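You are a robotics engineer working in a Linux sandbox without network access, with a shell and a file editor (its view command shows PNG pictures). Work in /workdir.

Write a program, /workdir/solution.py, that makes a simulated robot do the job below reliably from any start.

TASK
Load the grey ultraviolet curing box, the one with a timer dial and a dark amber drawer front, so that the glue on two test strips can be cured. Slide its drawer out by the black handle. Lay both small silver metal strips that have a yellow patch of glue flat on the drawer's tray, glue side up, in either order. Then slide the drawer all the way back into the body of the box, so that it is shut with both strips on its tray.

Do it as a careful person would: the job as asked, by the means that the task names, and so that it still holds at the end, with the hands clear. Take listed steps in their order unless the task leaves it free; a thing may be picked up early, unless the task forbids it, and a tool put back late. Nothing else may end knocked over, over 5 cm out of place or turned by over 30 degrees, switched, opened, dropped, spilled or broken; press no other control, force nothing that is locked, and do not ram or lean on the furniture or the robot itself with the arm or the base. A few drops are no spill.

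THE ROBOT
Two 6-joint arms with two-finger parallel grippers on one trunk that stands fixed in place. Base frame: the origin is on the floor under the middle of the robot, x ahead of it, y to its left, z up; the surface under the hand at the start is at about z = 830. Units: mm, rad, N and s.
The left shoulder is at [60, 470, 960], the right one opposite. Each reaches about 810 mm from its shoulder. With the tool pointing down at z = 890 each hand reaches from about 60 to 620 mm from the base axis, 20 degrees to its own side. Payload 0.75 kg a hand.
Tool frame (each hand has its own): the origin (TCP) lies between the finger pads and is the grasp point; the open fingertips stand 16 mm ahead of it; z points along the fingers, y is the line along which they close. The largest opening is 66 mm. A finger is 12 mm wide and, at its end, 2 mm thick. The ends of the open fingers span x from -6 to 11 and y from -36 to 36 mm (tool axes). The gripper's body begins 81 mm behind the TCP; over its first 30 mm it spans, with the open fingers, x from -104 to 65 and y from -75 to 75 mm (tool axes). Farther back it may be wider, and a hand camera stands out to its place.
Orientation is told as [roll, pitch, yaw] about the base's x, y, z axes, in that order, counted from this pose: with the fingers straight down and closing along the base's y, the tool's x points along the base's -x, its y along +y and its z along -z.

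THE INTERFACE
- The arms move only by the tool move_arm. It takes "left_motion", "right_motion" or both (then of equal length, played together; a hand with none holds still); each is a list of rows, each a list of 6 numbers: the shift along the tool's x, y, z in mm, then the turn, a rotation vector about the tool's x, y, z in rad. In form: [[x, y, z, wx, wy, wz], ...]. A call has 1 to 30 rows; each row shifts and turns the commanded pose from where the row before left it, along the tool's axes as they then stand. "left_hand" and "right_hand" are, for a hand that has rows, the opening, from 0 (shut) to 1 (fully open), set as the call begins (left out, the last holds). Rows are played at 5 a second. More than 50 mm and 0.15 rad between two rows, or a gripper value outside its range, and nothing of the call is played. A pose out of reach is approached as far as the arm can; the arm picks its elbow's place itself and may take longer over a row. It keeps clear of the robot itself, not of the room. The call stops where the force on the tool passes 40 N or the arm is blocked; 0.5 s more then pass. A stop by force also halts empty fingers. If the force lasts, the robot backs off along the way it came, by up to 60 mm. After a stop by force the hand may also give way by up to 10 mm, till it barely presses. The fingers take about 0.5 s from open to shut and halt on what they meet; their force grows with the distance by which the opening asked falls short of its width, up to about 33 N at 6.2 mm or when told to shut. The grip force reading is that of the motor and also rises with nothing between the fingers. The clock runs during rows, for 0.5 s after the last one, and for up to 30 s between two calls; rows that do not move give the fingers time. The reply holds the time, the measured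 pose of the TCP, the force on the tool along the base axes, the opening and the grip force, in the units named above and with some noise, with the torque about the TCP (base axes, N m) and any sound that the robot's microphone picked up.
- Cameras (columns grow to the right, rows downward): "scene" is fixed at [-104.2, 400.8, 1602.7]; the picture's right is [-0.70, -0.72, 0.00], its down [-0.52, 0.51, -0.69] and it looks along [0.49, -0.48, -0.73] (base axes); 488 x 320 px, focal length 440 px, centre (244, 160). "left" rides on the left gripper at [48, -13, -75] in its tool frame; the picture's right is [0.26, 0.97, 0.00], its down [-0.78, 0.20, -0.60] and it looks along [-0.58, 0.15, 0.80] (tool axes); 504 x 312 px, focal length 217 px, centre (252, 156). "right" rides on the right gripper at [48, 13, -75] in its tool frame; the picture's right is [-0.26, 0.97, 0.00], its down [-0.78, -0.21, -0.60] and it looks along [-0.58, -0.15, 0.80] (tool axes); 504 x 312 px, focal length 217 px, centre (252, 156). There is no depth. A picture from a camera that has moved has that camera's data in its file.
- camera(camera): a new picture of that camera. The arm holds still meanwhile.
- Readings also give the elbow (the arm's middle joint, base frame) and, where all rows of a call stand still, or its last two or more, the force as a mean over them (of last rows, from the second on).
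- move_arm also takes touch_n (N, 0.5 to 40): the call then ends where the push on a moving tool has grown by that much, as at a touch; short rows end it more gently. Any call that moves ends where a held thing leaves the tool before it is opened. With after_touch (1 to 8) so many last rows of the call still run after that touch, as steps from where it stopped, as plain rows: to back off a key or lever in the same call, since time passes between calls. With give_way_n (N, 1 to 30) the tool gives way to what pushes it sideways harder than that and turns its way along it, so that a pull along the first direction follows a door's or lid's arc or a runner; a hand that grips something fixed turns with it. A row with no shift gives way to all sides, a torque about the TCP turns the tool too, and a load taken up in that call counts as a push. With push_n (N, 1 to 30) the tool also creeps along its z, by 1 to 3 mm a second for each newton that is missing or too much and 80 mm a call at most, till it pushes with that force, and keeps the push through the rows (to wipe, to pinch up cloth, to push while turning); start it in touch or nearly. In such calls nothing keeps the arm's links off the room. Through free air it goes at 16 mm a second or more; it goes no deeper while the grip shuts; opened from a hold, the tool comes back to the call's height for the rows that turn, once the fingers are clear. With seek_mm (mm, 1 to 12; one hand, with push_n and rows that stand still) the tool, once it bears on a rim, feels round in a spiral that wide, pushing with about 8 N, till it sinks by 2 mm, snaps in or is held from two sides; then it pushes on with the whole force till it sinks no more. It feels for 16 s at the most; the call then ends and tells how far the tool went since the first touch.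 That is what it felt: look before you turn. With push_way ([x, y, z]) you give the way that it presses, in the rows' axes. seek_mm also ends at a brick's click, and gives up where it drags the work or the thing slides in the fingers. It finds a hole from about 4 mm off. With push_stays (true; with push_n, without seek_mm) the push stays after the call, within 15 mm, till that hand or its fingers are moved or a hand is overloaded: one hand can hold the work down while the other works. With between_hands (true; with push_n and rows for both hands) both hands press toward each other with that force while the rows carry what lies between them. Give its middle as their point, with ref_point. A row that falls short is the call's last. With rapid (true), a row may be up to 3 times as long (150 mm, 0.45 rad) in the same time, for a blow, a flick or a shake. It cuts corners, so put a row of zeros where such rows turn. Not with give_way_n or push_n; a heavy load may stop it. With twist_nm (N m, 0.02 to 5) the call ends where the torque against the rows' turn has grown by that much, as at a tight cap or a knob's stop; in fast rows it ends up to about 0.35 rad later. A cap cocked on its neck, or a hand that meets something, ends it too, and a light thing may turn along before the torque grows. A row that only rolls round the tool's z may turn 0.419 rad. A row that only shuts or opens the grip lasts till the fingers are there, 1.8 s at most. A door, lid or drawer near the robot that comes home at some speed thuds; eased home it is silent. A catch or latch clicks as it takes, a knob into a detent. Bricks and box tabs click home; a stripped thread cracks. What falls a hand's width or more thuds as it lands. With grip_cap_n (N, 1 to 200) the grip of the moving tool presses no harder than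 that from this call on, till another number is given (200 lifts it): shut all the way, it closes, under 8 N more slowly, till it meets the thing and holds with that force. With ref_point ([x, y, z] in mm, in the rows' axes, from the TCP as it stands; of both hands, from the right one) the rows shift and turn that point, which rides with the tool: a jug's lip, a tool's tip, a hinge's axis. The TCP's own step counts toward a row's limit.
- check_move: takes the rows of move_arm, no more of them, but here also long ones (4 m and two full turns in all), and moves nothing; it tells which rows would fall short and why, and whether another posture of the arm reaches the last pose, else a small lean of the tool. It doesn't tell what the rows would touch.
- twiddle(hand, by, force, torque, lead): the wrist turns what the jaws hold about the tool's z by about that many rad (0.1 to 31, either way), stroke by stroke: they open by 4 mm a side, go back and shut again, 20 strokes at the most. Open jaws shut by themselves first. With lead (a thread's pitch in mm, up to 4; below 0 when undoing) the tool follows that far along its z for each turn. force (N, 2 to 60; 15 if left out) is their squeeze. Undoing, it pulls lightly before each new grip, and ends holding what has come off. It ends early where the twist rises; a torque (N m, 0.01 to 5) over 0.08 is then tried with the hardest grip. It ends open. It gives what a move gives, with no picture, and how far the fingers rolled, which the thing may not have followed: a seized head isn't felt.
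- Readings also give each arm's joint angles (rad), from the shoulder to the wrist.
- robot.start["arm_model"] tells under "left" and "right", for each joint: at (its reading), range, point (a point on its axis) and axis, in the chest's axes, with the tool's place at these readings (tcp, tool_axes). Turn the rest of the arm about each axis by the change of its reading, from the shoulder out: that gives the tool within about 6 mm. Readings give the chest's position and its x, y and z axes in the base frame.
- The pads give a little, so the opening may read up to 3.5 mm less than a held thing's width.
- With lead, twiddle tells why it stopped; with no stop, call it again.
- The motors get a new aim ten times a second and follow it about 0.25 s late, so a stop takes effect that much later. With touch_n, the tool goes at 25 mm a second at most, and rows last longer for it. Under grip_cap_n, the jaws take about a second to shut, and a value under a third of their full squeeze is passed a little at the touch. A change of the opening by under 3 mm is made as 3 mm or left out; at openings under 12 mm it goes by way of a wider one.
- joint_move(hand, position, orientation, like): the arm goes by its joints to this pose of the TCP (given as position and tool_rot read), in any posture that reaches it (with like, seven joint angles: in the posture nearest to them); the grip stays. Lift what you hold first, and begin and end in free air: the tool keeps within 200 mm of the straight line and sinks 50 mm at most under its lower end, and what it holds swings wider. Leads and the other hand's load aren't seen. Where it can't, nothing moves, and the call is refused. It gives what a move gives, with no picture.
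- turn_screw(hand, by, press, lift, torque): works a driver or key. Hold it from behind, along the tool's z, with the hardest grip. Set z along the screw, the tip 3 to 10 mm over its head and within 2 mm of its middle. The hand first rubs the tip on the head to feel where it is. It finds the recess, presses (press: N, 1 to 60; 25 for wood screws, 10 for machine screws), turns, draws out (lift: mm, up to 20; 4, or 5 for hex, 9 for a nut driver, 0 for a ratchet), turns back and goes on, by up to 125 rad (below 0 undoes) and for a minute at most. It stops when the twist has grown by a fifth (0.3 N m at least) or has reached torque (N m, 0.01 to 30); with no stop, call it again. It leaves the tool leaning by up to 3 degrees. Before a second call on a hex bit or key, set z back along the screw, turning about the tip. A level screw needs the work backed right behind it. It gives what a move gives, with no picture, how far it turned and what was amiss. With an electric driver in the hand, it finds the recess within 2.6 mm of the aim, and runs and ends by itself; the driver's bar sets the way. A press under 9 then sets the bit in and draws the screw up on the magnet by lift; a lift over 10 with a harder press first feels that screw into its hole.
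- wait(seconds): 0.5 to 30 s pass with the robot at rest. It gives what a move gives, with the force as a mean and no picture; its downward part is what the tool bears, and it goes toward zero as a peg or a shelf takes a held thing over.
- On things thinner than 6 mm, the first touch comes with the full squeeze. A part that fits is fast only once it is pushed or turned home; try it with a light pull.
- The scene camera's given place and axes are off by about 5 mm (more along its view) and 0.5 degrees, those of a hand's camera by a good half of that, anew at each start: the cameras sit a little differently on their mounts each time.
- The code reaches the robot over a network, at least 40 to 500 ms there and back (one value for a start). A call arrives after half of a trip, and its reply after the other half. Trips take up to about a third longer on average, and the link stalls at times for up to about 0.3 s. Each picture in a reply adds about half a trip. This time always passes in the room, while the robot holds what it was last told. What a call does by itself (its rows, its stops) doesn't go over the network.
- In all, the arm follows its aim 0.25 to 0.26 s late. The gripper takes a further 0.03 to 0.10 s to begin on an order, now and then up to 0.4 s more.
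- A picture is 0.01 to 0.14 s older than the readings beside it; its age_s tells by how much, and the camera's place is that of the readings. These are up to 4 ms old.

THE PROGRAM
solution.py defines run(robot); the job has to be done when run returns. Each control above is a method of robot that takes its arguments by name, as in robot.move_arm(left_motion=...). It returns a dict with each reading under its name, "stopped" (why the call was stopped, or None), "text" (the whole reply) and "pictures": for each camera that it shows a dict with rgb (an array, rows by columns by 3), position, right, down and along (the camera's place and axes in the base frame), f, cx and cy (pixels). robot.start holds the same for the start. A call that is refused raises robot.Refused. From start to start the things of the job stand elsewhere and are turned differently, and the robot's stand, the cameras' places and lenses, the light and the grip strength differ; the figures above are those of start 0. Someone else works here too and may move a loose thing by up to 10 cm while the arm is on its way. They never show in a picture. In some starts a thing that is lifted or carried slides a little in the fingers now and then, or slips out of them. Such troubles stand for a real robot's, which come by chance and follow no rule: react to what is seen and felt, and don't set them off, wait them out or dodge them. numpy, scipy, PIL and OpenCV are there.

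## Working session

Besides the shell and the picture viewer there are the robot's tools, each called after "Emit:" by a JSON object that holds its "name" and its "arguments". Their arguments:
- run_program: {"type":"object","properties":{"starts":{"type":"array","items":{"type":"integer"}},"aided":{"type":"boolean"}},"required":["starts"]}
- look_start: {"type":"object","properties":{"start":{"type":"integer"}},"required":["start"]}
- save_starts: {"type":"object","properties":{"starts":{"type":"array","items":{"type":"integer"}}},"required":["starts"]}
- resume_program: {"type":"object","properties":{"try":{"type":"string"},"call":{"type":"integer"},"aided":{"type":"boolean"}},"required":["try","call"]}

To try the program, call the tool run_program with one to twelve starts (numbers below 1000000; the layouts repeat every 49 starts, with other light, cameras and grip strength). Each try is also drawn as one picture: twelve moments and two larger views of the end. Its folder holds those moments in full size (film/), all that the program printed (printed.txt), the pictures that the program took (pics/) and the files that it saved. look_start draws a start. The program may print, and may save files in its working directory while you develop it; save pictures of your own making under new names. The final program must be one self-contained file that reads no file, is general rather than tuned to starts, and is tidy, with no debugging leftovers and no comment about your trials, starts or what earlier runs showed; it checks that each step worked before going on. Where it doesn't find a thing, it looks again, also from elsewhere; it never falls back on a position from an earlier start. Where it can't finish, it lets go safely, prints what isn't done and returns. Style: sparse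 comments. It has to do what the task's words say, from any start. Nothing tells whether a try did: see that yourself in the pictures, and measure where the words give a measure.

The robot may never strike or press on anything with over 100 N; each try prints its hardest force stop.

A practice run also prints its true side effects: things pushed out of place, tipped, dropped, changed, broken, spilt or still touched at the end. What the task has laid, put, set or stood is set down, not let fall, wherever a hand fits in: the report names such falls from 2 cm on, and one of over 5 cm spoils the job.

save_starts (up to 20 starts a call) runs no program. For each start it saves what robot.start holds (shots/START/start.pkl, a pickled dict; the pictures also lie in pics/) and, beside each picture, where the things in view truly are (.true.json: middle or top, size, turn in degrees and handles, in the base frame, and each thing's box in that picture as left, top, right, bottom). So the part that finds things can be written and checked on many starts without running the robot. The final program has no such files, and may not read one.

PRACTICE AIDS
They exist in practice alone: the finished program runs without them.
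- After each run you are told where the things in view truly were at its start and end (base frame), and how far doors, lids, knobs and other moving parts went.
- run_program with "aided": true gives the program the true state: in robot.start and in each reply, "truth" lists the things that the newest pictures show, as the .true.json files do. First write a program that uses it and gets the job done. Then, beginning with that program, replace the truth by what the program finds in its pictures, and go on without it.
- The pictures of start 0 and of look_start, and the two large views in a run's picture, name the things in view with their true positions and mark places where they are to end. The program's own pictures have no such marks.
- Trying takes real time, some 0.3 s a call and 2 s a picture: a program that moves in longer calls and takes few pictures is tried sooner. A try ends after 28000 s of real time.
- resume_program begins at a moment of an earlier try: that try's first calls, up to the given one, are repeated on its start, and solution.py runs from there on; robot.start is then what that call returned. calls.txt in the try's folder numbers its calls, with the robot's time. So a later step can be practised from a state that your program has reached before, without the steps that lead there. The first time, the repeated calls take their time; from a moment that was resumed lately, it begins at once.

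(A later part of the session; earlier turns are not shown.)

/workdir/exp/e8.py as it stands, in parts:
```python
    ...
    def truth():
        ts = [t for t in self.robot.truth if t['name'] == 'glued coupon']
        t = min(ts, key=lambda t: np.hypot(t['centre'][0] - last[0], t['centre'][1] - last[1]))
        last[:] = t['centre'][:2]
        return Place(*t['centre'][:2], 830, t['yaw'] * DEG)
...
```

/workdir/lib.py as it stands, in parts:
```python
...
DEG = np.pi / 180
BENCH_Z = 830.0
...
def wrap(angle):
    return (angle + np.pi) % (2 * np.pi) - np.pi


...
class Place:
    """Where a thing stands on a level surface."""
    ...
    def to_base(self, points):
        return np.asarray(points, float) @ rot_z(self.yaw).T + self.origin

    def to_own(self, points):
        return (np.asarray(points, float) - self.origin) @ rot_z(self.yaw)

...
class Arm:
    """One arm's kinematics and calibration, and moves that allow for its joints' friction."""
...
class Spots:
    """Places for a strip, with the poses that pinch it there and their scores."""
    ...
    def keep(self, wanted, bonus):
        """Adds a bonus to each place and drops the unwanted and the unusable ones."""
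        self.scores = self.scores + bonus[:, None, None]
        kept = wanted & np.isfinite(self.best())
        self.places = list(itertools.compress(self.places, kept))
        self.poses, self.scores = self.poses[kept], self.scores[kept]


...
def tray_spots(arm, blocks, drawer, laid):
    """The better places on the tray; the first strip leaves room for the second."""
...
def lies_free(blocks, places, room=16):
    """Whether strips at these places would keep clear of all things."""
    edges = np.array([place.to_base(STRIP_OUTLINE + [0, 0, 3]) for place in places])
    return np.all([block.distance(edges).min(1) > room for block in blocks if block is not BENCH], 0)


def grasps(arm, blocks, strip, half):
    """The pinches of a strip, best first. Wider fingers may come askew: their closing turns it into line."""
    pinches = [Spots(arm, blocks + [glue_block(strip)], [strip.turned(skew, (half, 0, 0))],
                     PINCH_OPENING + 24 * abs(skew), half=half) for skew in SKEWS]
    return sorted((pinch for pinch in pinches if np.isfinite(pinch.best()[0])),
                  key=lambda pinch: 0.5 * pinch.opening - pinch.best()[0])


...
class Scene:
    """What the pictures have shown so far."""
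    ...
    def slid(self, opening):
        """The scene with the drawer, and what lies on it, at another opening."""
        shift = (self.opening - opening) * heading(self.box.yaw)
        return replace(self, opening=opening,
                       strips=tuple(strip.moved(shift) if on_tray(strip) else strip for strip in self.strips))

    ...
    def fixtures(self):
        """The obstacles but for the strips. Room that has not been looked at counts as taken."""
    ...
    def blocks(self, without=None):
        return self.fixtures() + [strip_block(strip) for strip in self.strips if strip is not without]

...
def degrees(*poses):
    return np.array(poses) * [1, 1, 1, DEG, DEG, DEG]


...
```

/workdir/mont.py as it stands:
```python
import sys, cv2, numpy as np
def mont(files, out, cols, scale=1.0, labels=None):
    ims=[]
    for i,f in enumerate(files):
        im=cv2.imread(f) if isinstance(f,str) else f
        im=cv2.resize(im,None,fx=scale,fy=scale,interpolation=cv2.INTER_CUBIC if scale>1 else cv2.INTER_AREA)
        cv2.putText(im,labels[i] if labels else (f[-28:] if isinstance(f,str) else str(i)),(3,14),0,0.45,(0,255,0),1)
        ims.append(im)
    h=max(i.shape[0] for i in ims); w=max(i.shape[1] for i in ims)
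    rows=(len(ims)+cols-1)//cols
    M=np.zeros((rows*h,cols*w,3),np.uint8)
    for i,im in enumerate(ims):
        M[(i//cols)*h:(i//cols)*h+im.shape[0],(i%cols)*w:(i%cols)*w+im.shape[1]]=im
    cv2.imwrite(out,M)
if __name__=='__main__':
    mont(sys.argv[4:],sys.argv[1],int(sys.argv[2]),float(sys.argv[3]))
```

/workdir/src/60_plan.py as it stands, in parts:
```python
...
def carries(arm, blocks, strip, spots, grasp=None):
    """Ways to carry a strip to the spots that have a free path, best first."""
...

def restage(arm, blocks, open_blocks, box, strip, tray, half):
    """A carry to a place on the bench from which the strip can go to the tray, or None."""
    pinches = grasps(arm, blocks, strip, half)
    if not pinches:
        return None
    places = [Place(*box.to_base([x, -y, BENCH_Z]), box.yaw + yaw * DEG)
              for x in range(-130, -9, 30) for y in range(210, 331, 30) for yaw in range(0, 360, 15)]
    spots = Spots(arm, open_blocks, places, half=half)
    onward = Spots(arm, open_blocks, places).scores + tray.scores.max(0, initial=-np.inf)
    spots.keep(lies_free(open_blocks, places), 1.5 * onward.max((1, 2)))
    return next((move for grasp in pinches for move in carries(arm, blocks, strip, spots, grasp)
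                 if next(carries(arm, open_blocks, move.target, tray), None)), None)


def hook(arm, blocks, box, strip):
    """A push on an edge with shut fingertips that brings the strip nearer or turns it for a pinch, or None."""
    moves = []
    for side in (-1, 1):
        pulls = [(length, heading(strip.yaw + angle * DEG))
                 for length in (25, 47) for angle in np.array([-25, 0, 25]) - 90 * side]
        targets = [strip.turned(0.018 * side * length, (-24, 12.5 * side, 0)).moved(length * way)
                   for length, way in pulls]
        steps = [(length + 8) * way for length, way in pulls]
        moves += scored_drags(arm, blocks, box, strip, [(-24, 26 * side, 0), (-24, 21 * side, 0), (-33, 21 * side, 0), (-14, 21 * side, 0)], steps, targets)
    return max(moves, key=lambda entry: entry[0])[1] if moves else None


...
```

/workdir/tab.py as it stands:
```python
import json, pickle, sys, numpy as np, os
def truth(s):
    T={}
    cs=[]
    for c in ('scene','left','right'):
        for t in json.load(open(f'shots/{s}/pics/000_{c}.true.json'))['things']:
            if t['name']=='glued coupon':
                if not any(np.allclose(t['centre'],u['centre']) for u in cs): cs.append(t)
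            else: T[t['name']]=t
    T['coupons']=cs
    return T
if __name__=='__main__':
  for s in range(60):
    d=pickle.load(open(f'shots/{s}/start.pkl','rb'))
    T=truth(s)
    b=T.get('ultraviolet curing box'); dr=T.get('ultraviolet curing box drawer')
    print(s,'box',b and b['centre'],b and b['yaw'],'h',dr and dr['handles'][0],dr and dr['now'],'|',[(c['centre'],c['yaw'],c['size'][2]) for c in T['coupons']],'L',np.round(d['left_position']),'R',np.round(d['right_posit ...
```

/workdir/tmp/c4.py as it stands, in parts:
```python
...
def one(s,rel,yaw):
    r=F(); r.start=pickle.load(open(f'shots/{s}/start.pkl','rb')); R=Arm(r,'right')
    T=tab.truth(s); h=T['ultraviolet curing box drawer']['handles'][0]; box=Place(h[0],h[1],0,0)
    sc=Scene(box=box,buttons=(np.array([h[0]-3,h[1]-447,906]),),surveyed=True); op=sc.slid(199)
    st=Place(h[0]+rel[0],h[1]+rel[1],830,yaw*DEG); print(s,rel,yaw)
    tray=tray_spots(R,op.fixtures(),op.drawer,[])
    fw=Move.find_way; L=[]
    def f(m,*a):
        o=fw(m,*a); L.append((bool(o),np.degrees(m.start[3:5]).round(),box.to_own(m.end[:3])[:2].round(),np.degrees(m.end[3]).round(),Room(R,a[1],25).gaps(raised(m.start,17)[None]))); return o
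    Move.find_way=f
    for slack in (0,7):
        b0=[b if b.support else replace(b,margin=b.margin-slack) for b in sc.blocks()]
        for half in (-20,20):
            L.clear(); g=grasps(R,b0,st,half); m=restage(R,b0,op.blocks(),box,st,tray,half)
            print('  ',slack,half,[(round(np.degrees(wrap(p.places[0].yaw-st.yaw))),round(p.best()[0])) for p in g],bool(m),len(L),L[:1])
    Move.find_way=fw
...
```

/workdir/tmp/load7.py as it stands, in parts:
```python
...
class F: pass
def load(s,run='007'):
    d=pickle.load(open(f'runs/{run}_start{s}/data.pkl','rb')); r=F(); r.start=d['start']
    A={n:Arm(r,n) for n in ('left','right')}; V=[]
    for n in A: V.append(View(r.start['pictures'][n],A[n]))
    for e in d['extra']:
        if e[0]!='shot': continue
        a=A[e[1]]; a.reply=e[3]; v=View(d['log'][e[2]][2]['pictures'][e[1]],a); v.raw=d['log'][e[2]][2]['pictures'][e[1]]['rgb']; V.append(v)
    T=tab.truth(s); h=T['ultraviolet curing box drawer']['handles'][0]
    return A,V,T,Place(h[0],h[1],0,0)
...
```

```bash
cd /workdir && cat exp/dev.py && cat build.sh && ls runs | tail -30
```

```text
# ---- dev only
import pickle, time, json
np.set_printoptions(precision=1, suppress=True, linewidth=190)
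LOG = []
def log(*a):
    LOG.append(' '.join(str(x) for x in a))
def fmt(p):
    return None if p is None else '(%.0f %.0f %.0f %.0f)' % (p.x, p.y, p.z, np.degrees(wrap(p.yaw)))
def fp(p):
    return '[' + ' '.join('%.0f' % v for v in np.r_[p[:3], np.degrees(p[3:])]) + ']'
class Rec:
    def __init__(s, robot):
        s._r = robot; s.start = robot.start; s.Refused = robot.Refused; s.n = 0; s.views = []; s.truth = robot.start.get('truth'); s.stops = []; s.calls = []; s.pics = 0
    def __getattr__(s, name):
        f = getattr(s._r, name)
        def g(**k):
            o = f(**k); s.n += 1; s.last = o; s.calls.append((name, k, {a: b for a, b in o.items() if a not in ('pictures', 'truth')})); s.pics += name == 'camera'
            if o.get('truth') and name == 'camera': s.truth = o['truth']
            if o.get('stopped'): log('  STOP', s.n, o['stopped'][:90]); s.stops.append('F' if 'force' in o['stopped'] else 'slip' if 'left the tool' in o['stopped'] else o['stopped'][:70])
            for key in o:
                if 'sound' in key and o[key]: log('  SOUND', s.n, o[key])
            return o
        return g
def spy(cls, name, before=None, after=None):
    f = getattr(cls, name)
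    def g(*a, **k):
        if before: before(*a, **k)
        o = f(*a, **k)
        if after: after(o, *a, **k)
        return o
    setattr(cls, name, g)
final_run = run
def run(robot):
    r = Rec(robot); J = []; S = []; t0 = time.process_time()
    def tr():
        return [(t['centre'], t['yaw']) for t in r.truth or [] if t['name'] == 'glued coupon']
    spy(Job, 'do', before=J.append)
    def pic(v, job, arm):
        r.views.append(dict(n=r.n, arm=arm.name, pic=r.last['pictures'][arm.name], reply={k: x for k, x in arm.reply.items() if k != 'pictures'}, offsets=arm.offsets, mount=arm.mount, scene=replace(job.scene).__dict__ | dict(box=job.scene.box and astuple(job.scene.box), strips=[astuple(s) for s in job.scene.strips]), truth=r.truth))
        v.n = r.n; log(' pic', r.n, arm.name, fp(arm.pose))
    spy(Job, 'picture', after=pic)
    spy(Job, 'go', after=lambda o, job, arm, pose, *a: o or log(' NOWAY', r.n, arm.name, fp(arm.pose), fp(pose)))
    spy(Job, 'locate_box', after=lambda o, job: log('box', fmt(job.scene.box), [bool(v.panel) for v in job.views], np.degrees(job.left.offsets), np.degrees(job.right.offsets)))
    spy(Job, 'locate_analyser', after=lambda o, job: log('analyser', [job.scene.box.to_own(b) for b in job.scene.buttons]))
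    spy(Scene, 'notice_strips', after=lambda o, sc, v: log('  seen', getattr(v, 'n', 0), [fmt(s) for s in o], 'hints', len(sc.hints), tr() if getattr(v, 'n', 0) == r.n else ''))
    sa = strip_at
    def strip_at2(v, p, l):
        o = sa(v, p, l); log('   fit', fmt(o[0]), '%.2f' % o[1], 'd%.0f' % np.linalg.norm(v.camera()[0] - p)); return o
    globals()['strip_at'] = strip_at2
    def sh(job, arm, m):
        log('SHIFT', r.n, 'open%.0f' % m.opening, fmt(m.strip), '->', fmt(m.target), fp(m.start), fp(m.end), len(m.way or []))
    spy(Job, 'shift', before=sh)
    spy(Job, 'drag', before=lambda job, arm, m, s: S.append('h' if abs(m.strip.to_own(m.start[:3])[1]) > 15 else 'd'))
    spy(Job, 'carry', before=lambda job, arm, m, s: S.append(('G' if m.strip.to_own(m.start[:3])[0] > 0 else '') + ('T' if on_tray(m.target) else 'r' if m.opening < 47 else 'k%.0f' % ((m.opening - 46) / 24 / DEG))))
    spy(Job, 'let_go', before=lambda *a: (S.append('LETGO'), log(' LETGO', r.n)))
    spy(Job, 'inspect', before=lambda job, p, *a: (S.append('i'), log(' inspect', p)))
    spy(Job, 'pull', before=lambda job, arm, goal: S.append('O' if goal else 'S'), after=lambda o, job, arm, goal: log('PULL', r.n, goal, '%.1f' % job.scene.opening))
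    do_ = drawer_opening
    def do2(v, b, e):
        o = do_(v, b, e); log(' drawer', o and round(o, 1), [t.get('now') for t in r.truth or [] if t['name'].endswith('box drawer')]); S.append('(%s)' % ('-' if o is None else '%.0f' % o)); return o
    globals()['drawer_opening'] = do2
    spy(Job, 'box_moved', after=lambda o, job: S.append('BOXMOVED' if o else 'boxsame'))
    jd = Job.do
    def jd2(job):
        try: jd(job)
        except Exception:
            import traceback; log(traceback.format_exc()); raise
    Job.do = jd2
    spy(Arm, 'touch_down', after=lambda o, arm, p: log('  touch', r.n, 'aim %.0f' % (o[2] - p[2]), arm.tip - p[:3], arm.reply[arm.name + '_contact_force']))
    spy(Arm, 'settle', before=lambda arm, p: log('  presettle', r.n, arm.tip - p[:3], 'bend %.0f' % np.degrees(arm.joints[2])))
    spy(Arm, 'grip', after=lambda o, arm, w: log('  grip', r.n, arm.name, w, o))
    try:
        final_run(r)
    finally:
        open('log.txt', 'w').write('\n'.join(LOG) + '\n')
        pickle.dump(dict(calls=r.calls, views=r.views, start=r.start), open('data.pkl', 'wb'))
        print(' '.join(S), '| calls', r.n, 'pics', r.pics, 'cpu %.0f' % (time.process_time() - t0), ' '.join(r.stops))
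#!/bin/bash
# usage: build.sh [extra files]
cd /workdir; cat src/*.py "$@" > solution.py; cat src/*.py > lib.py
006_start0
007_start0
007_start13
007_start27
007_start35
007_start4
007_start9
008_start5
009_start5
010_start5
011_start15
012_start15
013_start15
014_start5
015_start48
015_start5
016_start48
017_start4
017_start48
017_start5
017_start6
018_start27
018_start39
018_start4
018_start43
018_start44
018_start6
019_start4
019_start6
020_start4
```

```bash
cd /workdir && ./build.sh exp/dev.py && cat > tmp/c5.py <<'EOF'
from load7 import *
import lib
def one(s,rel,yaw):
    r=F(); r.start=pickle.load(open(f'shots/{s}/start.pkl','rb')); R=Arm(r,'right')
    T=tab.truth(s); h=T['ultraviolet curing box drawer']['handles'][0]; box=Place(h[0],h[1],0,0)
    sc=Scene(box=box,buttons=(np.array([h[0]-3,h[1]-447,906]),),surveyed=True); op=sc.slid(199)
    st=Place(h[0]+rel[0],h[1]+rel[1],830,yaw*DEG); print(s,rel,yaw,h)
    tray=tray_spots(R,op.fixtures(),op.drawer,[])
    print('tray',np.isfinite(tray.scores).sum(0))
    places = [Place(*box.to_base([x, -y, BENCH_Z]), box.yaw + yaw * DEG)
              for x in range(-130, -9, 30) for y in range(210, 331, 30) for yaw in range(0, 360, 15)]
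    for half in (-20,20):
        spots = Spots(R, op.blocks(), places, half=half)
        print('half',half,'spots',np.isfinite(spots.scores).sum(0))
        onward = Spots(R, op.blocks(), places).scores + tray.scores.max(0, initial=-np.inf)
        spots.keep(lies_free(op.blocks(), places), 1.5 * onward.max((1, 2)))
        print('kept',np.isfinite(spots.scores).sum(0))
        for slack in (0,7):
            b0=[b if b.support else replace(b,margin=b.margin-slack) for b in sc.blocks()]
            for g in grasps(R,b0,st,half): print(slack, round(np.degrees(wrap(g.places[0].yaw-st.yaw))), g.scores[0].round(), np.degrees(g.poses[0,:,0,3]).round())
np.set_printoptions(legacy='1.25',linewidth=200)
one(6,(102,-320),-155)
EOF
cd tmp && cat load7.py && cd .. && OMP_NUM_THREADS=1 python tmp/c5.py
```

```text
import sys,pickle,time; sys.path.insert(0,'.')
from lib import *
from mont import mont
import tab
np.set_printoptions(precision=1,suppress=True,linewidth=190)
class F: pass
def load(s,run='007'):
    d=pickle.load(open(f'runs/{run}_start{s}/data.pkl','rb')); r=F(); r.start=d['start']
    A={n:Arm(r,n) for n in ('left','right')}; V=[]
    for n in A: V.append(View(r.start['pictures'][n],A[n]))
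    for e in d['extra']:
        if e[0]!='shot': continue
        a=A[e[1]]; a.reply=e[3]; v=View(d['log'][e[2]][2]['pictures'][e[1]],a); v.raw=d['log'][e[2]][2]['pictures'][e[1]]['rgb']; V.append(v)
    T=tab.truth(s); h=T['ultraviolet curing box drawer']['handles'][0]
    return A,V,T,Place(h[0],h[1],0,0)
def show(v,pts=(),eye=None):
    im=np.clip(255*(v.rgb[...,::-1]/255.)**.7,0,255).astype(np.uint8).copy()
    for P,c in pts:
        for u in v.project(np.asarray(P,float),eye):
            if np.abs(u).max()<2000: cv2.circle(im,tuple(np.round(u).astype(int).tolist()),1,c,-1)
    return im
6 (102, -320) -155 [560.0, 200.0, 890.0]
tray [[ 0  0  0  0  0  2  3 16 30]
 [ 0  0  0  0  0  0  0  0  0]]
half -20 spots [[209 219 210 189 166 138 118 110 115]
 [186 217 234 224 203 178 151 128 124]]
kept [[ 82 121 146 146 144 138 118 110 115]
 [ 61  39  18  10   2   0   0   0   0]]
7 -24 [[-inf -inf -inf -inf -inf -inf -inf -inf -inf]
 [-inf -inf -inf -inf -inf -inf  -1.  -0.  -1.]] [181.   1.]
half 20 spots [[187 218 230 224 203 178 148 128 124]
 [207 218 210 189 167 140 116 110 116]]
kept [[ 46  85 119 134 133 131 126 120 119]
 [ 39  17   2   0   0   0   0   0   0]]
7 -40 [[-inf -inf -inf -inf -inf -inf -inf -inf -inf]
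 [-inf -inf -inf -inf -inf   2.   1.   1.   0.]] [165. -15.]
```

```bash
cd /workdir && python - <<'EOF'
import re
p='src/60_plan.py'; s=open(p).read()
a=s.index('def restage('); b=s.index('def hook(')
s=s[:a]+'''def restage(arm, blocks, open_blocks, box, strip, tray, half):
    """A carry into the open, if possible to where the strip can go straight on to the tray; or None."""
    pinches = grasps(arm, blocks, strip, half)
    if not pinches:
        return None
    places = [Place(*box.to_base([x, -y, BENCH_Z]), box.yaw + yaw * DEG)
              for x in range(-130, -9, 30) for y in range(210, 331, 30) for yaw in range(0, 360, 15)]
    spots = Spots(arm, open_blocks, places, half=half)
    again = Spots(arm, open_blocks, places).scores
    onward = (again + tray.scores.max(0, initial=-np.inf)).max((1, 2))
    spots.keep(lies_free(open_blocks, places), np.maximum(1.5 * onward, again[..., 0].max(1) - 60))
    halfway = None
    for move in (move for grasp in pinches for move in carries(arm, blocks, strip, spots, grasp)):
        if next(carries(arm, open_blocks, move.target, tray), None):
            return move
        if not halfway and box.to_own(strip.origin)[0] > 20:
            halfway = move
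    return halfway


'''+s[b:]
open(p,'w').write(s)
EOF
./build.sh exp/dev.py && time OMP_NUM_THREADS=1 python tmp/sim.py 0 4 6 39 43 27 24 3 9 28 48 0 30 44 36
```

```text
4/0 560,200 h k48 O T r T 5s
6/0 560,200 k24 O T r T 4s
39/0 460,150 G48 O T T 5s
43/0 560,100 G0 O T r T 12s
27/0 560,150 k8 k48 O T T 5s
24/0 510,100 h k32 O T T 7s
3/0 460,100 h h O T T 7s
9/0 510,150 h O T T 3s
28/0 510,150 h O T T 4s
48/0 410,150 k48 O T T 5s
0/0 460,150 r k48 O T T 7s
30/0 460,150 k48 O T T 5s
44/0 560,200 r k40 O T T 4s
36/0 510,200 O T T 1s
14 of 14
real	0m38.460s
user	1m9.389s
sys	0m3.299s
```

Emit:
{"name": "run_program", "arguments": {"starts": [4,6,39,43], "aided": true}}

```text
start 4: the program ran to its end; ended at 61 s after 37 calls; force stops 1, the hardest at 40 N; side effects: none; picture: runs/021_start4/film.png
truly, at the start (base frame, mm): ultraviolet curing box drawer middle [687.0, 200.0, 867.0], slid to 0.0 (shut 0.0, open 200.0); glued coupon middle [533.0, -91.0, 834.0], turned 54.0 degrees; glued coupon middle [636.0, -124.0, 835.0], turned 53.0 degrees; ultraviolet curing box start button middle [597.0, 250.0, 978.0], slid to -0.0 (shut 0.0, open 3.0); ultraviolet curing box power button middle [597.0, 315.0, 978.0], slid to -0.0 (shut 0.0, open 3.0); ultraviolet curing box timer dial middle [590.0, 100.0, 1002.0], turned to 0.0 degrees (shut 0.0, open 160.0); moisture analyser power button middle [565.0, -250.0, 903.0], slid to -0.0 (shut 0.0, open 3.0); ultraviolet curing box middle [750.0, 200.0, 945.0], turned -90.0 degrees; moisture analyser start button middle [565.0, -350.0, 903.0], slid to -0.0 (shut 0.0, open 3.0)
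truly, at the end (base frame, mm): ultraviolet curing box drawer middle [687.0, 200.0, 867.0], slid to 0.0 (shut 0.0, open 200.0); glued coupon middle [533.0, -91.0, 834.0], turned 54.0 degrees; glued coupon middle [586.0, -114.0, 835.0], turned 48.0 degrees; moisture analyser start button middle [565.0, -350.0, 903.0], slid to -0.0 (shut 0.0, open 3.0); moisture analyser power button middle [565.0, -250.0, 903.0], slid to -0.0 (shut 0.0, open 3.0); sheet mould middle [577.0, 560.0, 841.0], turned -90.0 degrees; mould top plate middle [646.0, 560.0, 853.0], turned -90.0 degrees; ultraviolet curing box start button middle [597.0, 250.0, 978.0], slid to -0.0 (shut 0.0, open 3.0); moisture analyser lid middle [698.0, -300.0, 964.0], turned to -0.0 degrees (shut 0.0, open 85.0)
truly, parts that move: ultraviolet curing box drawer slides from 0 (shut) to 200 (open) mm: 0 at the start, 0 to 0 on the way, 0 at the end; ultraviolet curing box start button slides from 0 (shut) to 3 (open) mm: -0 at the start, -0 to -0 on the way, -0 at the end; ultraviolet curing box power button slides from 0 (shut) to 3 (open) mm: -0 at the start, -0 to -0 on the way, -0 at the end; ultraviolet curing box timer dial turns from 0 (shut) to 160 (open) degrees: 0 at the start, 0 to 0 on the way, 0 at the end; moisture analyser power button slides from 0 (shut) to 3 (open) mm: -0 at the start, -0 to -0 on the way, -0 at the end; moisture analyser start button slides from 0 (shut) to 3 (open) mm: -0 at the start, -0 to -0 on the way, -0 at the end; moisture analyser lid turns from 0 (shut) to 85 (open) degrees: -0 at the start, -0 to -0 on the way, -0 at the end; sixth compounding bench drawer slides from 0 (shut) to 360 (open) mm: 0 at the start, 0 to 0 on the way, 0 at the end
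Trouble: 1.0016089845905254 is not a number from 0 to 1
Not done: 2 of the 2 strips not on the tray
i h | calls 36 pics 10 cpu 5 F

start 6: the program ran to its end; ended at 303 s after 162 calls; force stops 3, the hardest at 40 N; side effects: none; picture: runs/021_start6/film.png
truly, at the start (base frame, mm): ultraviolet curing box drawer middle [687.0, 200.0, 867.0], slid to 0.0 (shut 0.0, open 200.0); glued coupon middle [530.0, -84.0, 834.0], turned 12.0 degrees; glued coupon middle [662.0, -120.0, 835.0], turned -155.0 degrees; ultraviolet curing box start button middle [597.0, 250.0, 978.0], slid to -0.0 (shut 0.0, open 3.0); ultraviolet curing box timer dial middle [590.0, 100.0, 1002.0], turned to 0.0 degrees (shut 0.0, open 160.0); ultraviolet curing box power button middle [597.0, 315.0, 978.0], slid to -0.0 (shut 0.0, open 3.0); moisture analyser power button middle [565.0, -250.0, 903.0], slid to -0.0 (shut 0.0, open 3.0); ultraviolet curing box middle [750.0, 200.0, 945.0], turned -90.0 degrees; sixth compounding bench drawer middle [532.0, 145.0, 659.0], slid to 0.0 (shut 0.0, open 360.0)
truly, at the end (base frame, mm): ultraviolet curing box drawer middle [687.0, 200.0, 867.0], slid to 0.0 (shut 0.0, open 200.0); moisture analyser start button middle [565.0, -350.0, 903.0], slid to -0.0 (shut 0.0, open 3.0); moisture analyser power button middle [565.0, -250.0, 903.0], slid to -0.0 (shut 0.0, open 3.0); sheet mould middle [577.0, 560.0, 841.0], turned -90.0 degrees; ultraviolet curing box start button middle [598.0, 250.0, 978.0], slid to -0.0 (shut 0.0, open 3.0); mould top plate middle [646.0, 560.0, 853.0], turned -90.0 degrees; moisture analyser lid middle [698.0, -300.0, 964.0], turned to -0.0 degrees (shut 0.0, open 85.0)
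truly, parts that move: ultraviolet curing box drawer slides from 0 (shut) to 200 (open) mm: 0 at the start, 0 to 200 on the way, 0 at the end; ultraviolet curing box start button slides from 0 (shut) to 3 (open) mm: -0 at the start, -0 to -0 on the way, -0 at the end; ultraviolet curing box timer dial turns from 0 (shut) to 160 (open) degrees: 0 at the start, 0 to 0 on the way, 0 at the end; ultraviolet curing box power button slides from 0 (shut) to 3 (open) mm: -0 at the start, -0 to -0 on the way, -0 at the end; moisture analyser power button slides from 0 (shut) to 3 (open) mm: -0 at the start, -0 to -0 on the way, -0 at the end; sixth compounding bench drawer slides from 0 (shut) to 360 (open) mm: 0 at the start, 0 to 0 on the way, 0 at the end; moisture analyser lid turns from 0 (shut) to 85 (open) degrees: -0 at the start, -0 to -0 on the way, -0 at the end; moisture analyser start button slides from 0 (shut) to 3 (open) mm: -0 at the start, -0 to -0 on the way, -0 at the end
Done: the drawer is shut with both strips on its tray.
i k24 (1) O (199) T r i i T i (199) S (0) | calls 162 pics 23 cpu 9 F F F

start 39: the program ran to its end; ended at 648 s after 317 calls; force stops 3, the hardest at 40 N; side effects: none; picture: runs/021_start39/film.png
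truly, at the start (base frame, mm): ultraviolet curing box drawer middle [587.0, 150.0, 867.0], slid to 0.0 (shut 0.0, open 200.0); glued coupon middle [439.0, -54.0, 834.0], turned 142.0 degrees; glued coupon middle [679.0, -61.0, 835.0], turned 175.0 degrees; ultraviolet curing box timer dial middle [490.0, 50.0, 1002.0], turned to 0.0 degrees (shut 0.0, open 160.0); hot press pump lever middle [513.0, 895.0, 1073.0], turned to -0.0 degrees (shut 0.0, open 28.0); sheet mould middle [477.0, 710.0, 841.0], turned -90.0 degrees; mould top plate middle [546.0, 710.0, 853.0], turned -90.0 degrees; sheet mould middle [477.0, 510.0, 841.0], turned -90.0 degrees; mould top plate middle [546.0, 510.0, 853.0], turned -90.0 degrees; ultraviolet curing box middle [650.0, 150.0, 945.0], turned -90.0 degrees; moisture analyser lid middle [598.0, -350.0, 964.0], turned to -0.0 degrees (shut 0.0, open 85.0); sixth compounding bench drawer middle [432.0, 95.0, 659.0], slid to 0.0 (shut 0.0, open 360.0)
truly, at the end (base frame, mm): ultraviolet curing box drawer middle [587.0, 150.0, 867.0], slid to 0.0 (shut 0.0, open 200.0); moisture analyser power button middle [465.0, -300.0, 903.0], slid to -0.0 (shut 0.0, open 3.0); moisture analyser start button middle [465.0, -400.0, 903.0], slid to -0.0 (shut 0.0, open 3.0); sheet mould middle [477.0, 510.0, 841.0], turned -90.0 degrees; mould top plate middle [546.0, 510.0, 853.0], turned -90.0 degrees; moisture analyser lid middle [598.0, -350.0, 964.0], turned to -0.0 degrees (shut 0.0, open 85.0); ultraviolet curing box start button middle [498.0, 200.0, 978.0], slid to -0.0 (shut 0.0, open 3.0); sheet mould middle [477.0, 710.0, 841.0], turned -90.0 degrees; mould top plate middle [546.0, 710.0, 853.0], turned -90.0 degrees; moisture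 analyser middle [600.0, -350.0, 905.0], turned -90.0 degrees; ultraviolet curing box timer dial middle [490.0, 50.0, 1002.0], turned to 0.0 degrees (shut 0.0, open 160.0)
truly, parts that move: ultraviolet curing box drawer slides from 0 (shut) to 200 (open) mm: 0 at the start, 0 to 200 on the way, 0 at the end; ultraviolet curing box timer dial turns from 0 (shut) to 160 (open) degrees: 0 at the start, 0 to 0 on the way, 0 at the end; hot press pump lever turns from 0 (shut) to 28 (open) degrees: -0 at the start, -0 to -0 on the way, -0 at the end; moisture analyser lid turns from 0 (shut) to 85 (open) degrees: -0 at the start, -0 to -0 on the way, -0 at the end; sixth compounding bench drawer slides from 0 (shut) to 360 (open) mm: 0 at the start, 0 to 0 on the way, 0 at the end; ultraviolet curing box start button slides from 0 (shut) to 3 (open) mm: -0 at the start, -0 to -0 on the way, -0 at the end; ultraviolet curing box power button slides from 0 (shut) to 3 (open) mm: -0 at the start, -0 to -0 on the way, -0 at the end; moisture analyser power button slides from 0 (shut) to 3 (open) mm: -0 at the start, -0 to -0 on the way, -0 at the end
Done: the drawer is shut with both strips on its tray.
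i k40 LETGO k8 LETGO (0) O (199) i i i T i i i i i i i (199) S (1) i k48 LETGO i (1) O (-) (-) boxsame T (199) S (1) | calls 317 pics 87 cpu 31 F slip slip F F slip

start 43: the program ran to its end; ended at 233 s after 115 calls; force stops 0; side effects: none; picture: runs/021_start43/film.png
truly, at the start (base frame, mm): ultraviolet curing box drawer middle [687.0, 100.0, 867.0], slid to 0.0 (shut 0.0, open 200.0); glued coupon middle [496.0, -227.0, 834.0], turned -32.0 degrees; glued coupon middle [683.0, -254.0, 835.0], turned 148.0 degrees; ultraviolet curing box timer dial middle [590.0, 0.0, 1002.0], turned to 0.0 degrees (shut 0.0, open 160.0); hot press pump lever middle [613.0, 845.0, 1073.0], turned to -0.0 degrees (shut 0.0, open 28.0); sheet mould middle [577.0, 660.0, 841.0], turned -90.0 degrees; mould top plate middle [646.0, 660.0, 853.0], turned -90.0 degrees; moisture analyser power button middle [565.0, -350.0, 903.0], slid to -0.0 (shut 0.0, open 3.0); sheet mould middle [577.0, 460.0, 841.0], turned -90.0 degrees; moisture analyser start button middle [565.0, -450.0, 903.0], slid to -0.0 (shut 0.0, open 3.0); mould top plate middle [646.0, 460.0, 853.0], turned -90.0 degrees
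truly, at the end (base frame, mm): ultraviolet curing box drawer middle [687.0, 100.0, 867.0], slid to 0.0 (shut 0.0, open 200.0); moisture analyser power button middle [565.0, -350.0, 903.0], slid to -0.0 (shut 0.0, open 3.0); moisture analyser start button middle [565.0, -450.0, 903.0], slid to -0.0 (shut 0.0, open 3.0); sheet mould middle [577.0, 460.0, 841.0], turned -90.0 degrees; mould top plate middle [646.0, 460.0, 853.0], turned -90.0 degrees; sheet mould middle [577.0, 660.0, 841.0], turned -90.0 degrees; mould top plate middle [646.0, 660.0, 853.0], turned -90.0 degrees; ultraviolet curing box timer dial middle [590.0, 0.0, 1002.0], turned to 0.0 degrees (shut 0.0, open 160.0); moisture analyser lid middle [698.0, -400.0, 964.0], turned to -0.0 degrees (shut 0.0, open 85.0)
truly, parts that move: ultraviolet curing box drawer slides from 0 (shut) to 200 (open) mm: 0 at the start, 0 to 200 on the way, 0 at the end; ultraviolet curing box timer dial turns from 0 (shut) to 160 (open) degrees: 0 at the start, 0 to 0 on the way, 0 at the end; hot press pump lever turns from 0 (shut) to 28 (open) degrees: -0 at the start, -0 to -0 on the way, -0 at the end; moisture analyser power button slides from 0 (shut) to 3 (open) mm: -0 at the start, -0 to -0 on the way, -0 at the end; moisture analyser start button slides from 0 (shut) to 3 (open) mm: -0 at the start, -0 to -0 on the way, -0 at the end; moisture analyser lid turns from 0 (shut) to 85 (open) degrees: -0 at the start, -0 to -0 on the way, -0 at the end; ultraviolet curing box start button slides from 0 (shut) to 3 (open) mm: -0 at the start, -0 to -0 on the way, -0 at the end; ultraviolet curing box power button slides from 0 (shut) to 3 (open) mm: -0 at the start, -0 to -0 on the way, -0 at the end
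Done: the drawer is shut with both strips on its tray.
i Gr (1) O (199) T T (199) S (0) | calls 115 pics 17 cpu 8
```

```bash
cd /workdir && grep -v "^   fit\|presettle" runs/021_start39/log.txt | cut -c1-210 | head -230
```

```text
 pic 3 left [259 149 1069 -20 60 0]
 pic 5 left [333 200 992 -19 48 0]
 pic 8 right [269 -37 1032 21 40 0]
 pic 10 right [339 43 949 46 40 0]
 pic 12 right [304 3 951 74 25 0]
 pic 14 right [295 93 997 34 35 0]
box (458 150 0 -1) [True, True, False, True, True, True] [-0.7  0.1 -0.1  4.1 -0.7 -0.8] [-1.  -0.3 -0.1  3.   1.9  0.3]
 pic 16 right [282 -178 1011 -11 35 0]
  seen 3 [] hints 0 
  seen 5 [] hints 1 
  seen 8 ['(431 -54 830 141)'] hints 2 
  seen 10 ['(435 -54 830 141)'] hints 3 
  seen 12 ['(436 -53 830 141)'] hints 3 
  seen 14 ['(434 -54 830 141)'] hints 4 
  seen 16 [] hints 4 [([439.0, -54.0, 834.0], 142.0), ([679.0, -61.0, 835.0], 175.0)]
analyser [array([  -3.8, -445.7,  906. ])]
 inspect [640.9 -61.7 836.5]
 pic 18 right [548 -106 903 35 29 0]
  seen 18 ['(669 -61 830 174)'] hints 3 [([439.0, -54.0, 834.0], 142.0), ([679.0, -61.0, 835.0], 175.0)]
SHIFT 19 open63 (669 -61 830 174) -> (384 -118 830 -166) [694 -60 834 34 50 0] [409 -112 834 14 50 0] 3
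 pic 20 right [663 -80 862 33 50 0]
  seen 20 ['(671 -61 830 174)'] hints 3 [([439.0, -54.0, 834.0], 142.0), ([679.0, -61.0, 835.0], 175.0)]
  STOP 22 stopped in row 3 (right hand): the force on the tool passed its limit at 40 N (the reading
  touch 28 aim 1 [-0.2  1.4  4.8] [6.8, 5.0, 6.9]
  grip 29 right 0 23.9
  STOP 31 stopped in row 7 (right hand): the held thing left the tool; the commanded pose is now the
 LETGO 31
  grip 32 right 37.0 36.9
  grip 34 right 46.0 46.0
 pic 35 right [585 -89 895 27 51 0]
  seen 35 ['(652 -67 830 -147)'] hints 0 [([439.0, -54.0, 834.0], 142.0), ([652.0, -67.0, 835.0], -146.0)]
  grip 38 right 49.35103216382911 49.0
SHIFT 38 open49 (652 -67 830 -147) -> (384 -118 830 -166) [673 -52 833 41 46 0] [408 -112 833 14 46 0] 3
 pic 39 right [646 -75 867 41 46 0]
  seen 39 ['(649 -64 830 -147)'] hints 0 [([439.0, -54.0, 834.0], 142.0), ([652.0, -67.0, 835.0], -146.0)]
  touch 45 aim 1 [-0.2  0.8  4.2] [-16.9, -11.3, 8.1]
  grip 46 right 0 23.9
  STOP 49 stopped in row 12 (right hand): the held thing left the tool; the commanded pose is now th
 LETGO 49
  grip 50 right 37.0 36.9
  grip 52 right 46.0 46.0
 pic 53 right [450 -108 894 21 47 0]
  seen 53 ['(497 -94 830 -154)'] hints 1 [([455.0, -2.0, 834.0], 135.0), ([499.0, -95.0, 835.0], -153.0)]
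  grip 55 right 66.0 66.1
 pic 57 left [399 180 995 -16 32 0]
 drawer 0.5 [0.0]
  grip 62 left 0 9.9
  grip 64 left 40.0 39.9
PULL 65 199.0 200.0
  grip 67 left 66.0 65.7
 pic 68 left [197 184 1000 -16 32 0]
 drawer 199.0 [200.0]
SHIFT 70 open46 (434 -54 830 141) -> (397 126 862 -131) [453 -69 833 -39 36 0] [413 145 865 49 36 0] 4
 pic 71 right [432 -52 868 -39 36 0]
  seen 71 [] hints 2 [([455.0, -2.0, 834.0], 135.0), ([499.0, -95.0, 835.0], -153.0)]
 inspect [434.1 -54.  830. ]
  grip 74 right 66.0 66.1
 pic 75 right [404 -101 940 73 -1 0]
  seen 75 [] hints 3 [([455.0, -2.0, 834.0], 135.0), ([499.0, -95.0, 835.0], -153.0)]
 pic 77 right [471 -126 921 128 15 0]
  seen 77 ['(493 -89 830 -154)'] hints 3 [([455.0, -2.0, 834.0], 135.0), ([499.0, -95.0, 835.0], -153.0)]
 pic 79 right [337 -79 902 23 30 0]
  seen 79 ['(494 -96 830 -155)'] hints 3 [([455.0, -2.0, 834.0], 135.0), ([499.0, -95.0, 835.0], -153.0)]
 inspect [448.9  14.3 836.5]
 pic 81 right [371 -7 928 26 15 0]
  seen 81 [] hints 2 [([455.0, -2.0, 834.0], 135.0), ([499.0, -95.0, 835.0], -153.0)]
 pic 84 right [450 -66 930 101 15 0]
  seen 84 [] hints 2 [([455.0, -2.0, 834.0], 135.0), ([499.0, -95.0, 835.0], -153.0)]
 pic 86 right [358 -13 976 86 30 0]
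  seen 86 [] hints 0 [([455.0, -2.0, 834.0], 135.0), ([499.0, -95.0, 835.0], -153.0)]
 pic 88 right [295 -234 1076 73 0 0]
  seen 88 [] hints 1 [([455.0, -2.0, 834.0], 135.0), ([499.0, -95.0, 835.0], -153.0)]
 pic 90 right [403 -123 1033 8 15 0]
  seen 90 ['(491 -93 830 -152)'] hints 0 [([455.0, -2.0, 834.0], 135.0), ([499.0, -95.0, 835.0], -153.0)]
 pic 92 right [265 -41 945 61 30 0]
  seen 92 ['(493 -96 830 -154)'] hints 0 [([455.0, -2.0, 834.0], 135.0), ([499.0, -95.0, 835.0], -153.0)]
 pic 94 right [277 -410 1013 79 0 0]
  seen 94 [] hints 2 [([455.0, -2.0, 834.0], 135.0), ([499.0, -95.0, 835.0], -153.0)]
 pic 96 right [162 153 916 43 45 0]
  seen 96 [] hints 0 [([455.0, -2.0, 834.0], 135.0), ([499.0, -95.0, 835.0], -153.0)]
 pic 98 right [278 11 1065 62 15 0]
  seen 98 [] hints 1 [([455.0, -2.0, 834.0], 135.0), ([499.0, -95.0, 835.0], -153.0)]
 pic 100 right [361 -354 980 98 31 0]
  seen 100 [] hints 2 [([455.0, -2.0, 834.0], 135.0), ([499.0, -95.0, 835.0], -153.0)]
 inspect [441.9  14.6 836.5]
 pic 103 right [444 -66 928 102 15 0]
  seen 103 [] hints 1 [([455.0, -2.0, 834.0], 135.0), ([499.0, -95.0, 835.0], -153.0)]
 pic 105 right [365 -7 930 26 15 0]
  seen 105 [] hints 2 [([455.0, -2.0, 834.0], 135.0), ([499.0, -95.0, 835.0], -153.0)]
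 pic 107 right [327 -131 920 8 45 0]
  seen 107 ['(455 -1 830 133)', '(494 -96 830 -155)'] hints 0 [([455.0, -2.0, 834.0], 135.0), ([499.0, -95.0, 835.0], -153.0)]
SHIFT 108 open46 (494 -96 830 -155) -> (397 126 862 -131) [516 -86 833 25 36 0] [413 145 865 49 36 0] 4
 pic 109 right [489 -97 871 25 35 0]
  seen 109 ['(496 -93 830 -154)'] hints 0 [([455.0, -2.0, 834.0], 135.0), ([499.0, -95.0, 835.0], -153.0)]
  touch 115 aim 1 [ 1.  -0.   2.9] [1.0, 1.4, 9.9]
  grip 116 right 0 23.9
  STOP 122 stopped in row 3 (right hand): the force on the tool passed its limit at 40 N (the reading
  STOP 126 stopped in row 5 (right hand): the force on the tool passed its limit at 40 N (the reading
  touch 130 aim 3 [1.  0.2 4.3] [0.6, 0.2, 6.4]
  grip 131 right 37.0 36.5
  grip 133 right 46.0 46.0
 pic 134 right [393 123 914 49 37 0]
  seen 134 ['(399 128 862 -129)'] hints 0 [([455.0, -2.0, 834.0], 135.0), ([400.0, 123.0, 867.0], -130.0)]
SHIFT 136 open0 (455 -1 830 133) -> (356 -100 830 133) [470 -17 837 25 54 0] [371 -116 837 25 54 0] 0
 pic 137 right [432 -34 866 25 54 0]
  seen 137 [] hints 0 [([455.0, -2.0, 834.0], 135.0), ([400.0, 123.0, 867.0], -130.0)]
 inspect [455.1  -0.8 830. ]
  grip 140 right 66.0 65.4
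 pic 141 right [374 16 922 0 15 0]
  seen 141 [] hints 1 [([455.0, -2.0, 834.0], 135.0), ([400.0, 123.0, 867.0], -130.0)]
 pic 144 right [419 -73 924 75 15 0]
  seen 144 [] hints 2 [([455.0, -2.0, 834.0], 135.0), ([400.0, 123.0, 867.0], -130.0)]
 pic 146 right [457 -102 899 100 30 0]
  seen 146 [] hints 3 [([455.0, -2.0, 834.0], 135.0), ([400.0, 123.0, 867.0], -130.0)]
 pic 148 right [360 -14 977 87 30 0]
  seen 148 [] hints 1 [([455.0, -2.0, 834.0], 135.0), ([400.0, 123.0, 867.0], -130.0)]
 pic 150 right [295 -235 1076 73 0 0]
  seen 150 [] hints 1 [([455.0, -2.0, 834.0], 135.0), ([400.0, 123.0, 867.0], -130.0)]
 pic 152 right [402 -121 1034 8 15 0]
  seen 152 [] hints 0 [([455.0, -2.0, 834.0], 135.0), ([400.0, 123.0, 867.0], -130.0)]
 pic 154 right [264 -41 945 61 30 0]
  seen 154 [] hints 1 [([455.0, -2.0, 834.0], 135.0), ([400.0, 123.0, 867.0], -130.0)]
 pic 156 right [277 -409 1012 79 1 0]
  seen 156 [] hints 2 [([455.0, -2.0, 834.0], 135.0), ([400.0, 123.0, 867.0], -130.0)]
 inspect [437.5  13.2 836.5]
 pic 158 right [404 -60 927 77 15 0]
  seen 158 [] hints 2 [([455.0, -2.0, 834.0], 135.0), ([400.0, 123.0, 867.0], -130.0)]
 pic 160 right [358 26 926 2 15 0]
  seen 160 [] hints 3 [([455.0, -2.0, 834.0], 135.0), ([400.0, 123.0, 867.0], -130.0)]
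 pic 163 right [161 154 914 43 45 0]
  seen 163 [] hints 0 [([455.0, -2.0, 834.0], 135.0), ([400.0, 123.0, 867.0], -130.0)]
 pic 165 right [278 12 1065 62 15 0]
  seen 165 [] hints 2 [([455.0, -2.0, 834.0], 135.0), ([400.0, 123.0, 867.0], -130.0)]
 inspect [433.9   6.8 836.5]
 pic 167 right [372 -47 928 52 15 0]
  seen 167 [] hints 1 [([455.0, -2.0, 834.0], 135.0), ([400.0, 123.0, 867.0], -130.0)]
 pic 169 right [439 -93 905 102 30 0]
  seen 169 [] hints 2 [([455.0, -2.0, 834.0], 135.0), ([400.0, 123.0, 867.0], -130.0)]
 pic 172 right [361 -355 983 98 31 0]
  seen 172 [] hints 1 [([455.0, -2.0, 834.0], 135.0), ([400.0, 123.0, 867.0], -130.0)]
 pic 175 right [328 -132 918 8 45 0]
  seen 175 ['(458 1 830 133)'] hints 0 [([455.0, -2.0, 834.0], 135.0), ([400.0, 123.0, 867.0], -130.0)]
SHIFT 176 open0 (458 1 830 133) -> (388 -120 830 133) [483 -20 837 20 54 0] [413 -141 837 20 54 0] 0
 pic 177 right [446 -34 865 20 54 0]
  seen 177 [] hints 0 [([455.0, -2.0, 834.0], 135.0), ([400.0, 123.0, 867.0], -130.0)]
 inspect [458.1   0.9 830. ]
  grip 180 right 66.0 65.7
 pic 181 right [379 18 918 0 15 0]
  seen 181 [] hints 1 [([455.0, -2.0, 834.0], 135.0), ([400.0, 123.0, 867.0], -130.0)]
 pic 184 right [457 -80 922 100 15 0]
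  seen 184 ['(390 150 862 -134)'] hints 1 [([455.0, -2.0, 834.0], 135.0), ([400.0, 123.0, 867.0], -130.0)]
 pic 186 right [396 -50 924 50 15 0]
  seen 186 [] hints 1 [([455.0, -2.0, 834.0], 135.0), ([400.0, 123.0, 867.0], -130.0)]
 pic 188 right [358 -13 976 86 30 0]
  seen 188 [] hints 1 [([455.0, -2.0, 834.0], 135.0), ([400.0, 123.0, 867.0], -130.0)]
 pic 190 right [294 -237 1075 73 -0 0]
  seen 190 [] hints 1 [([455.0, -2.0, 834.0], 135.0), ([400.0, 123.0, 867.0], -130.0)]
 pic 192 right [402 -121 1033 8 15 0]
  seen 192 [] hints 0 [([455.0, -2.0, 834.0], 135.0), ([400.0, 123.0, 867.0], -130.0)]
 pic 194 right [264 -41 943 61 30 0]
  seen 194 [] hints 1 [([455.0, -2.0, 834.0], 135.0), ([400.0, 123.0, 867.0], -130.0)]
 pic 196 right [278 -409 1011 79 1 0]
  seen 196 [] hints 2 [([455.0, -2.0, 834.0], 135.0), ([400.0, 123.0, 867.0], -130.0)]
 inspect [437.7  12.4 836.5]
 pic 198 right [404 -59 928 77 15 0]
  seen 198 [] hints 2 [([455.0, -2.0, 834.0], 135.0), ([400.0, 123.0, 867.0], -130.0)]
 pic 200 right [359 26 928 2 15 0]
  seen 200 [] hints 3 [([455.0, -2.0, 834.0], 135.0), ([400.0, 123.0, 867.0], -130.0)]
 pic 203 right [161 154 914 43 45 0]
  seen 203 [] hints 0 [([455.0, -2.0, 834.0], 135.0), ([400.0, 123.0, 867.0], -130.0)]
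 pic 205 right [279 11 1064 62 15 0]
  seen 205 [] hints 2 [([455.0, -2.0, 834.0], 135.0), ([400.0, 123.0, 867.0], -130.0)]
 inspect [435.2   6.8 836.5]
 pic 207 right [374 -46 929 52 15 0]
  seen 207 [] hints 1 [([455.0, -2.0, 834.0], 135.0), ([400.0, 123.0, 867.0], -130.0)]
 pic 209 right [440 -93 905 102 30 0]
  seen 209 [] hints 2 [([455.0, -2.0, 834.0], 135.0), ([400.0, 123.0, 867.0], -130.0)]
 pic 212 right [360 -353 982 98 31 0]
  seen 212 [] hints 2 [([455.0, -2.0, 834.0], 135.0), ([400.0, 123.0, 867.0], -130.0)]
 inspect [442.4  14.2 836.5]
 pic 215 right [444 -67 929 102 15 0]
  seen 215 [] hints 2 [([455.0, -2.0, 834.0], 135.0), ([400.0, 123.0, 867.0], -130.0)]
 pic 217 right [365 -7 928 27 15 0]
  seen 217 [] hints 2 [([455.0, -2.0, 834.0], 135.0), ([400.0, 123.0, 867.0], -130.0)]
 pic 219 right [327 -132 920 8 45 0]
  seen 219 [] hints 0 [([455.0, -2.0, 834.0], 135.0), ([400.0, 123.0, 867.0], -130.0)]
 pic 222 right [297 -243 947 87 46 0]
  seen 222 [] hints 1 [([455.0, -2.0, 834.0], 135.0), ([400.0, 123.0, 867.0], -130.0)]
 pic 224 right [285 -241 1011 -51 -0 0]
  seen 224 [] hints 0 [([455.0, -2.0, 834.0], 135.0), ([400.0, 123.0, 867.0], -130.0)]
 pic 227 right [348 77 978 93 30 0]
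  seen 227 ['(396 130 862 -128)'] hints 0 [([455.0, -2.0, 834.0], 135.0), ([400.0, 123.0, 867.0], -130.0)]
 pic 230 left [201 183 1000 -16 33 0]
 drawer 198.8 [200.0]
  grip 233 left 0 9.5
  grip 235 left 40.0 39.5
PULL 236 0 0.0
  grip 238 left 66.0 65.7
 pic 239 left [398 182 1001 -15 32 0]
 drawer 0.9 [0.0]
 pic 242 right [299 -234 1074 73 0 0]
  seen 242 [] hints 1 [([455.0, -2.0, 834.0], 135.0), ([599.0, 123.0, 867.0], -130.0)]
 inspect [434.5  13.9 836.5]
 pic 244 right [402 -60 928 77 15 0]
  seen 244 ['(451 3 830 134)'] hints 1 [([455.0, -2.0, 834.0], 135.0), ([599.0, 123.0, 867.0], -130.0)]
SHIFT 245 open66 (451 3 830 134) -> (444 -89 830 -166) [471 -11 834 2 50 0] [469 -83 834 14 50 0] 2
 pic 246 right [434 -13 864 2 50 0]
  seen 246 ['(454 -1 830 134)'] hints 1 [([455.0, -2.0, 834.0], 135.0), ([599.0, 123.0, 867.0], -130.0)]
  touch 251 aim 3 [ 1.3 -1.   4.8] [0.0, 0.2, 7.2]
  grip 252 right 0 23.9
  STOP 254 stopped in row 8 (right hand): the held thing left the tool; the commanded pose is now the
 LETGO 254
  grip 255 right 37.0 36.9
  grip 257 right 46.0 46.0
 pic 258 right [431 -94 886 14 50 0]
  seen 258 [] hints 0 [([432.0, -92.0, 834.0], -170.0), ([599.0, 123.0, 867.0], -130.0)]
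 inspect [448.1 -65.9 830. ]
  grip 260 right 66.0 66.1
 pic 261 right [395 -46 941 -4 -0 0]
  seen 261 ['(426 -90 830 -170)'] hints 0 [([432.0, -92.0, 834.0], -170.0), ([599.0, 123.0, 867.0], -130.0)]
 pic 264 left [398 181 1002 -16 32 0]
 drawer 0.9 [0.0]
  grip 267 left 0 9.9
  grip 269 left 40.0 39.9
PULL 270 199.0 200.0
  grip 272 left 66.0 65.7
 pic 273 left [197 185 1002 -16 32 0]
 drawer None [200.0]
 pic 275 left [208 224 989 -41 30 0]
 drawer None [200.0]
```

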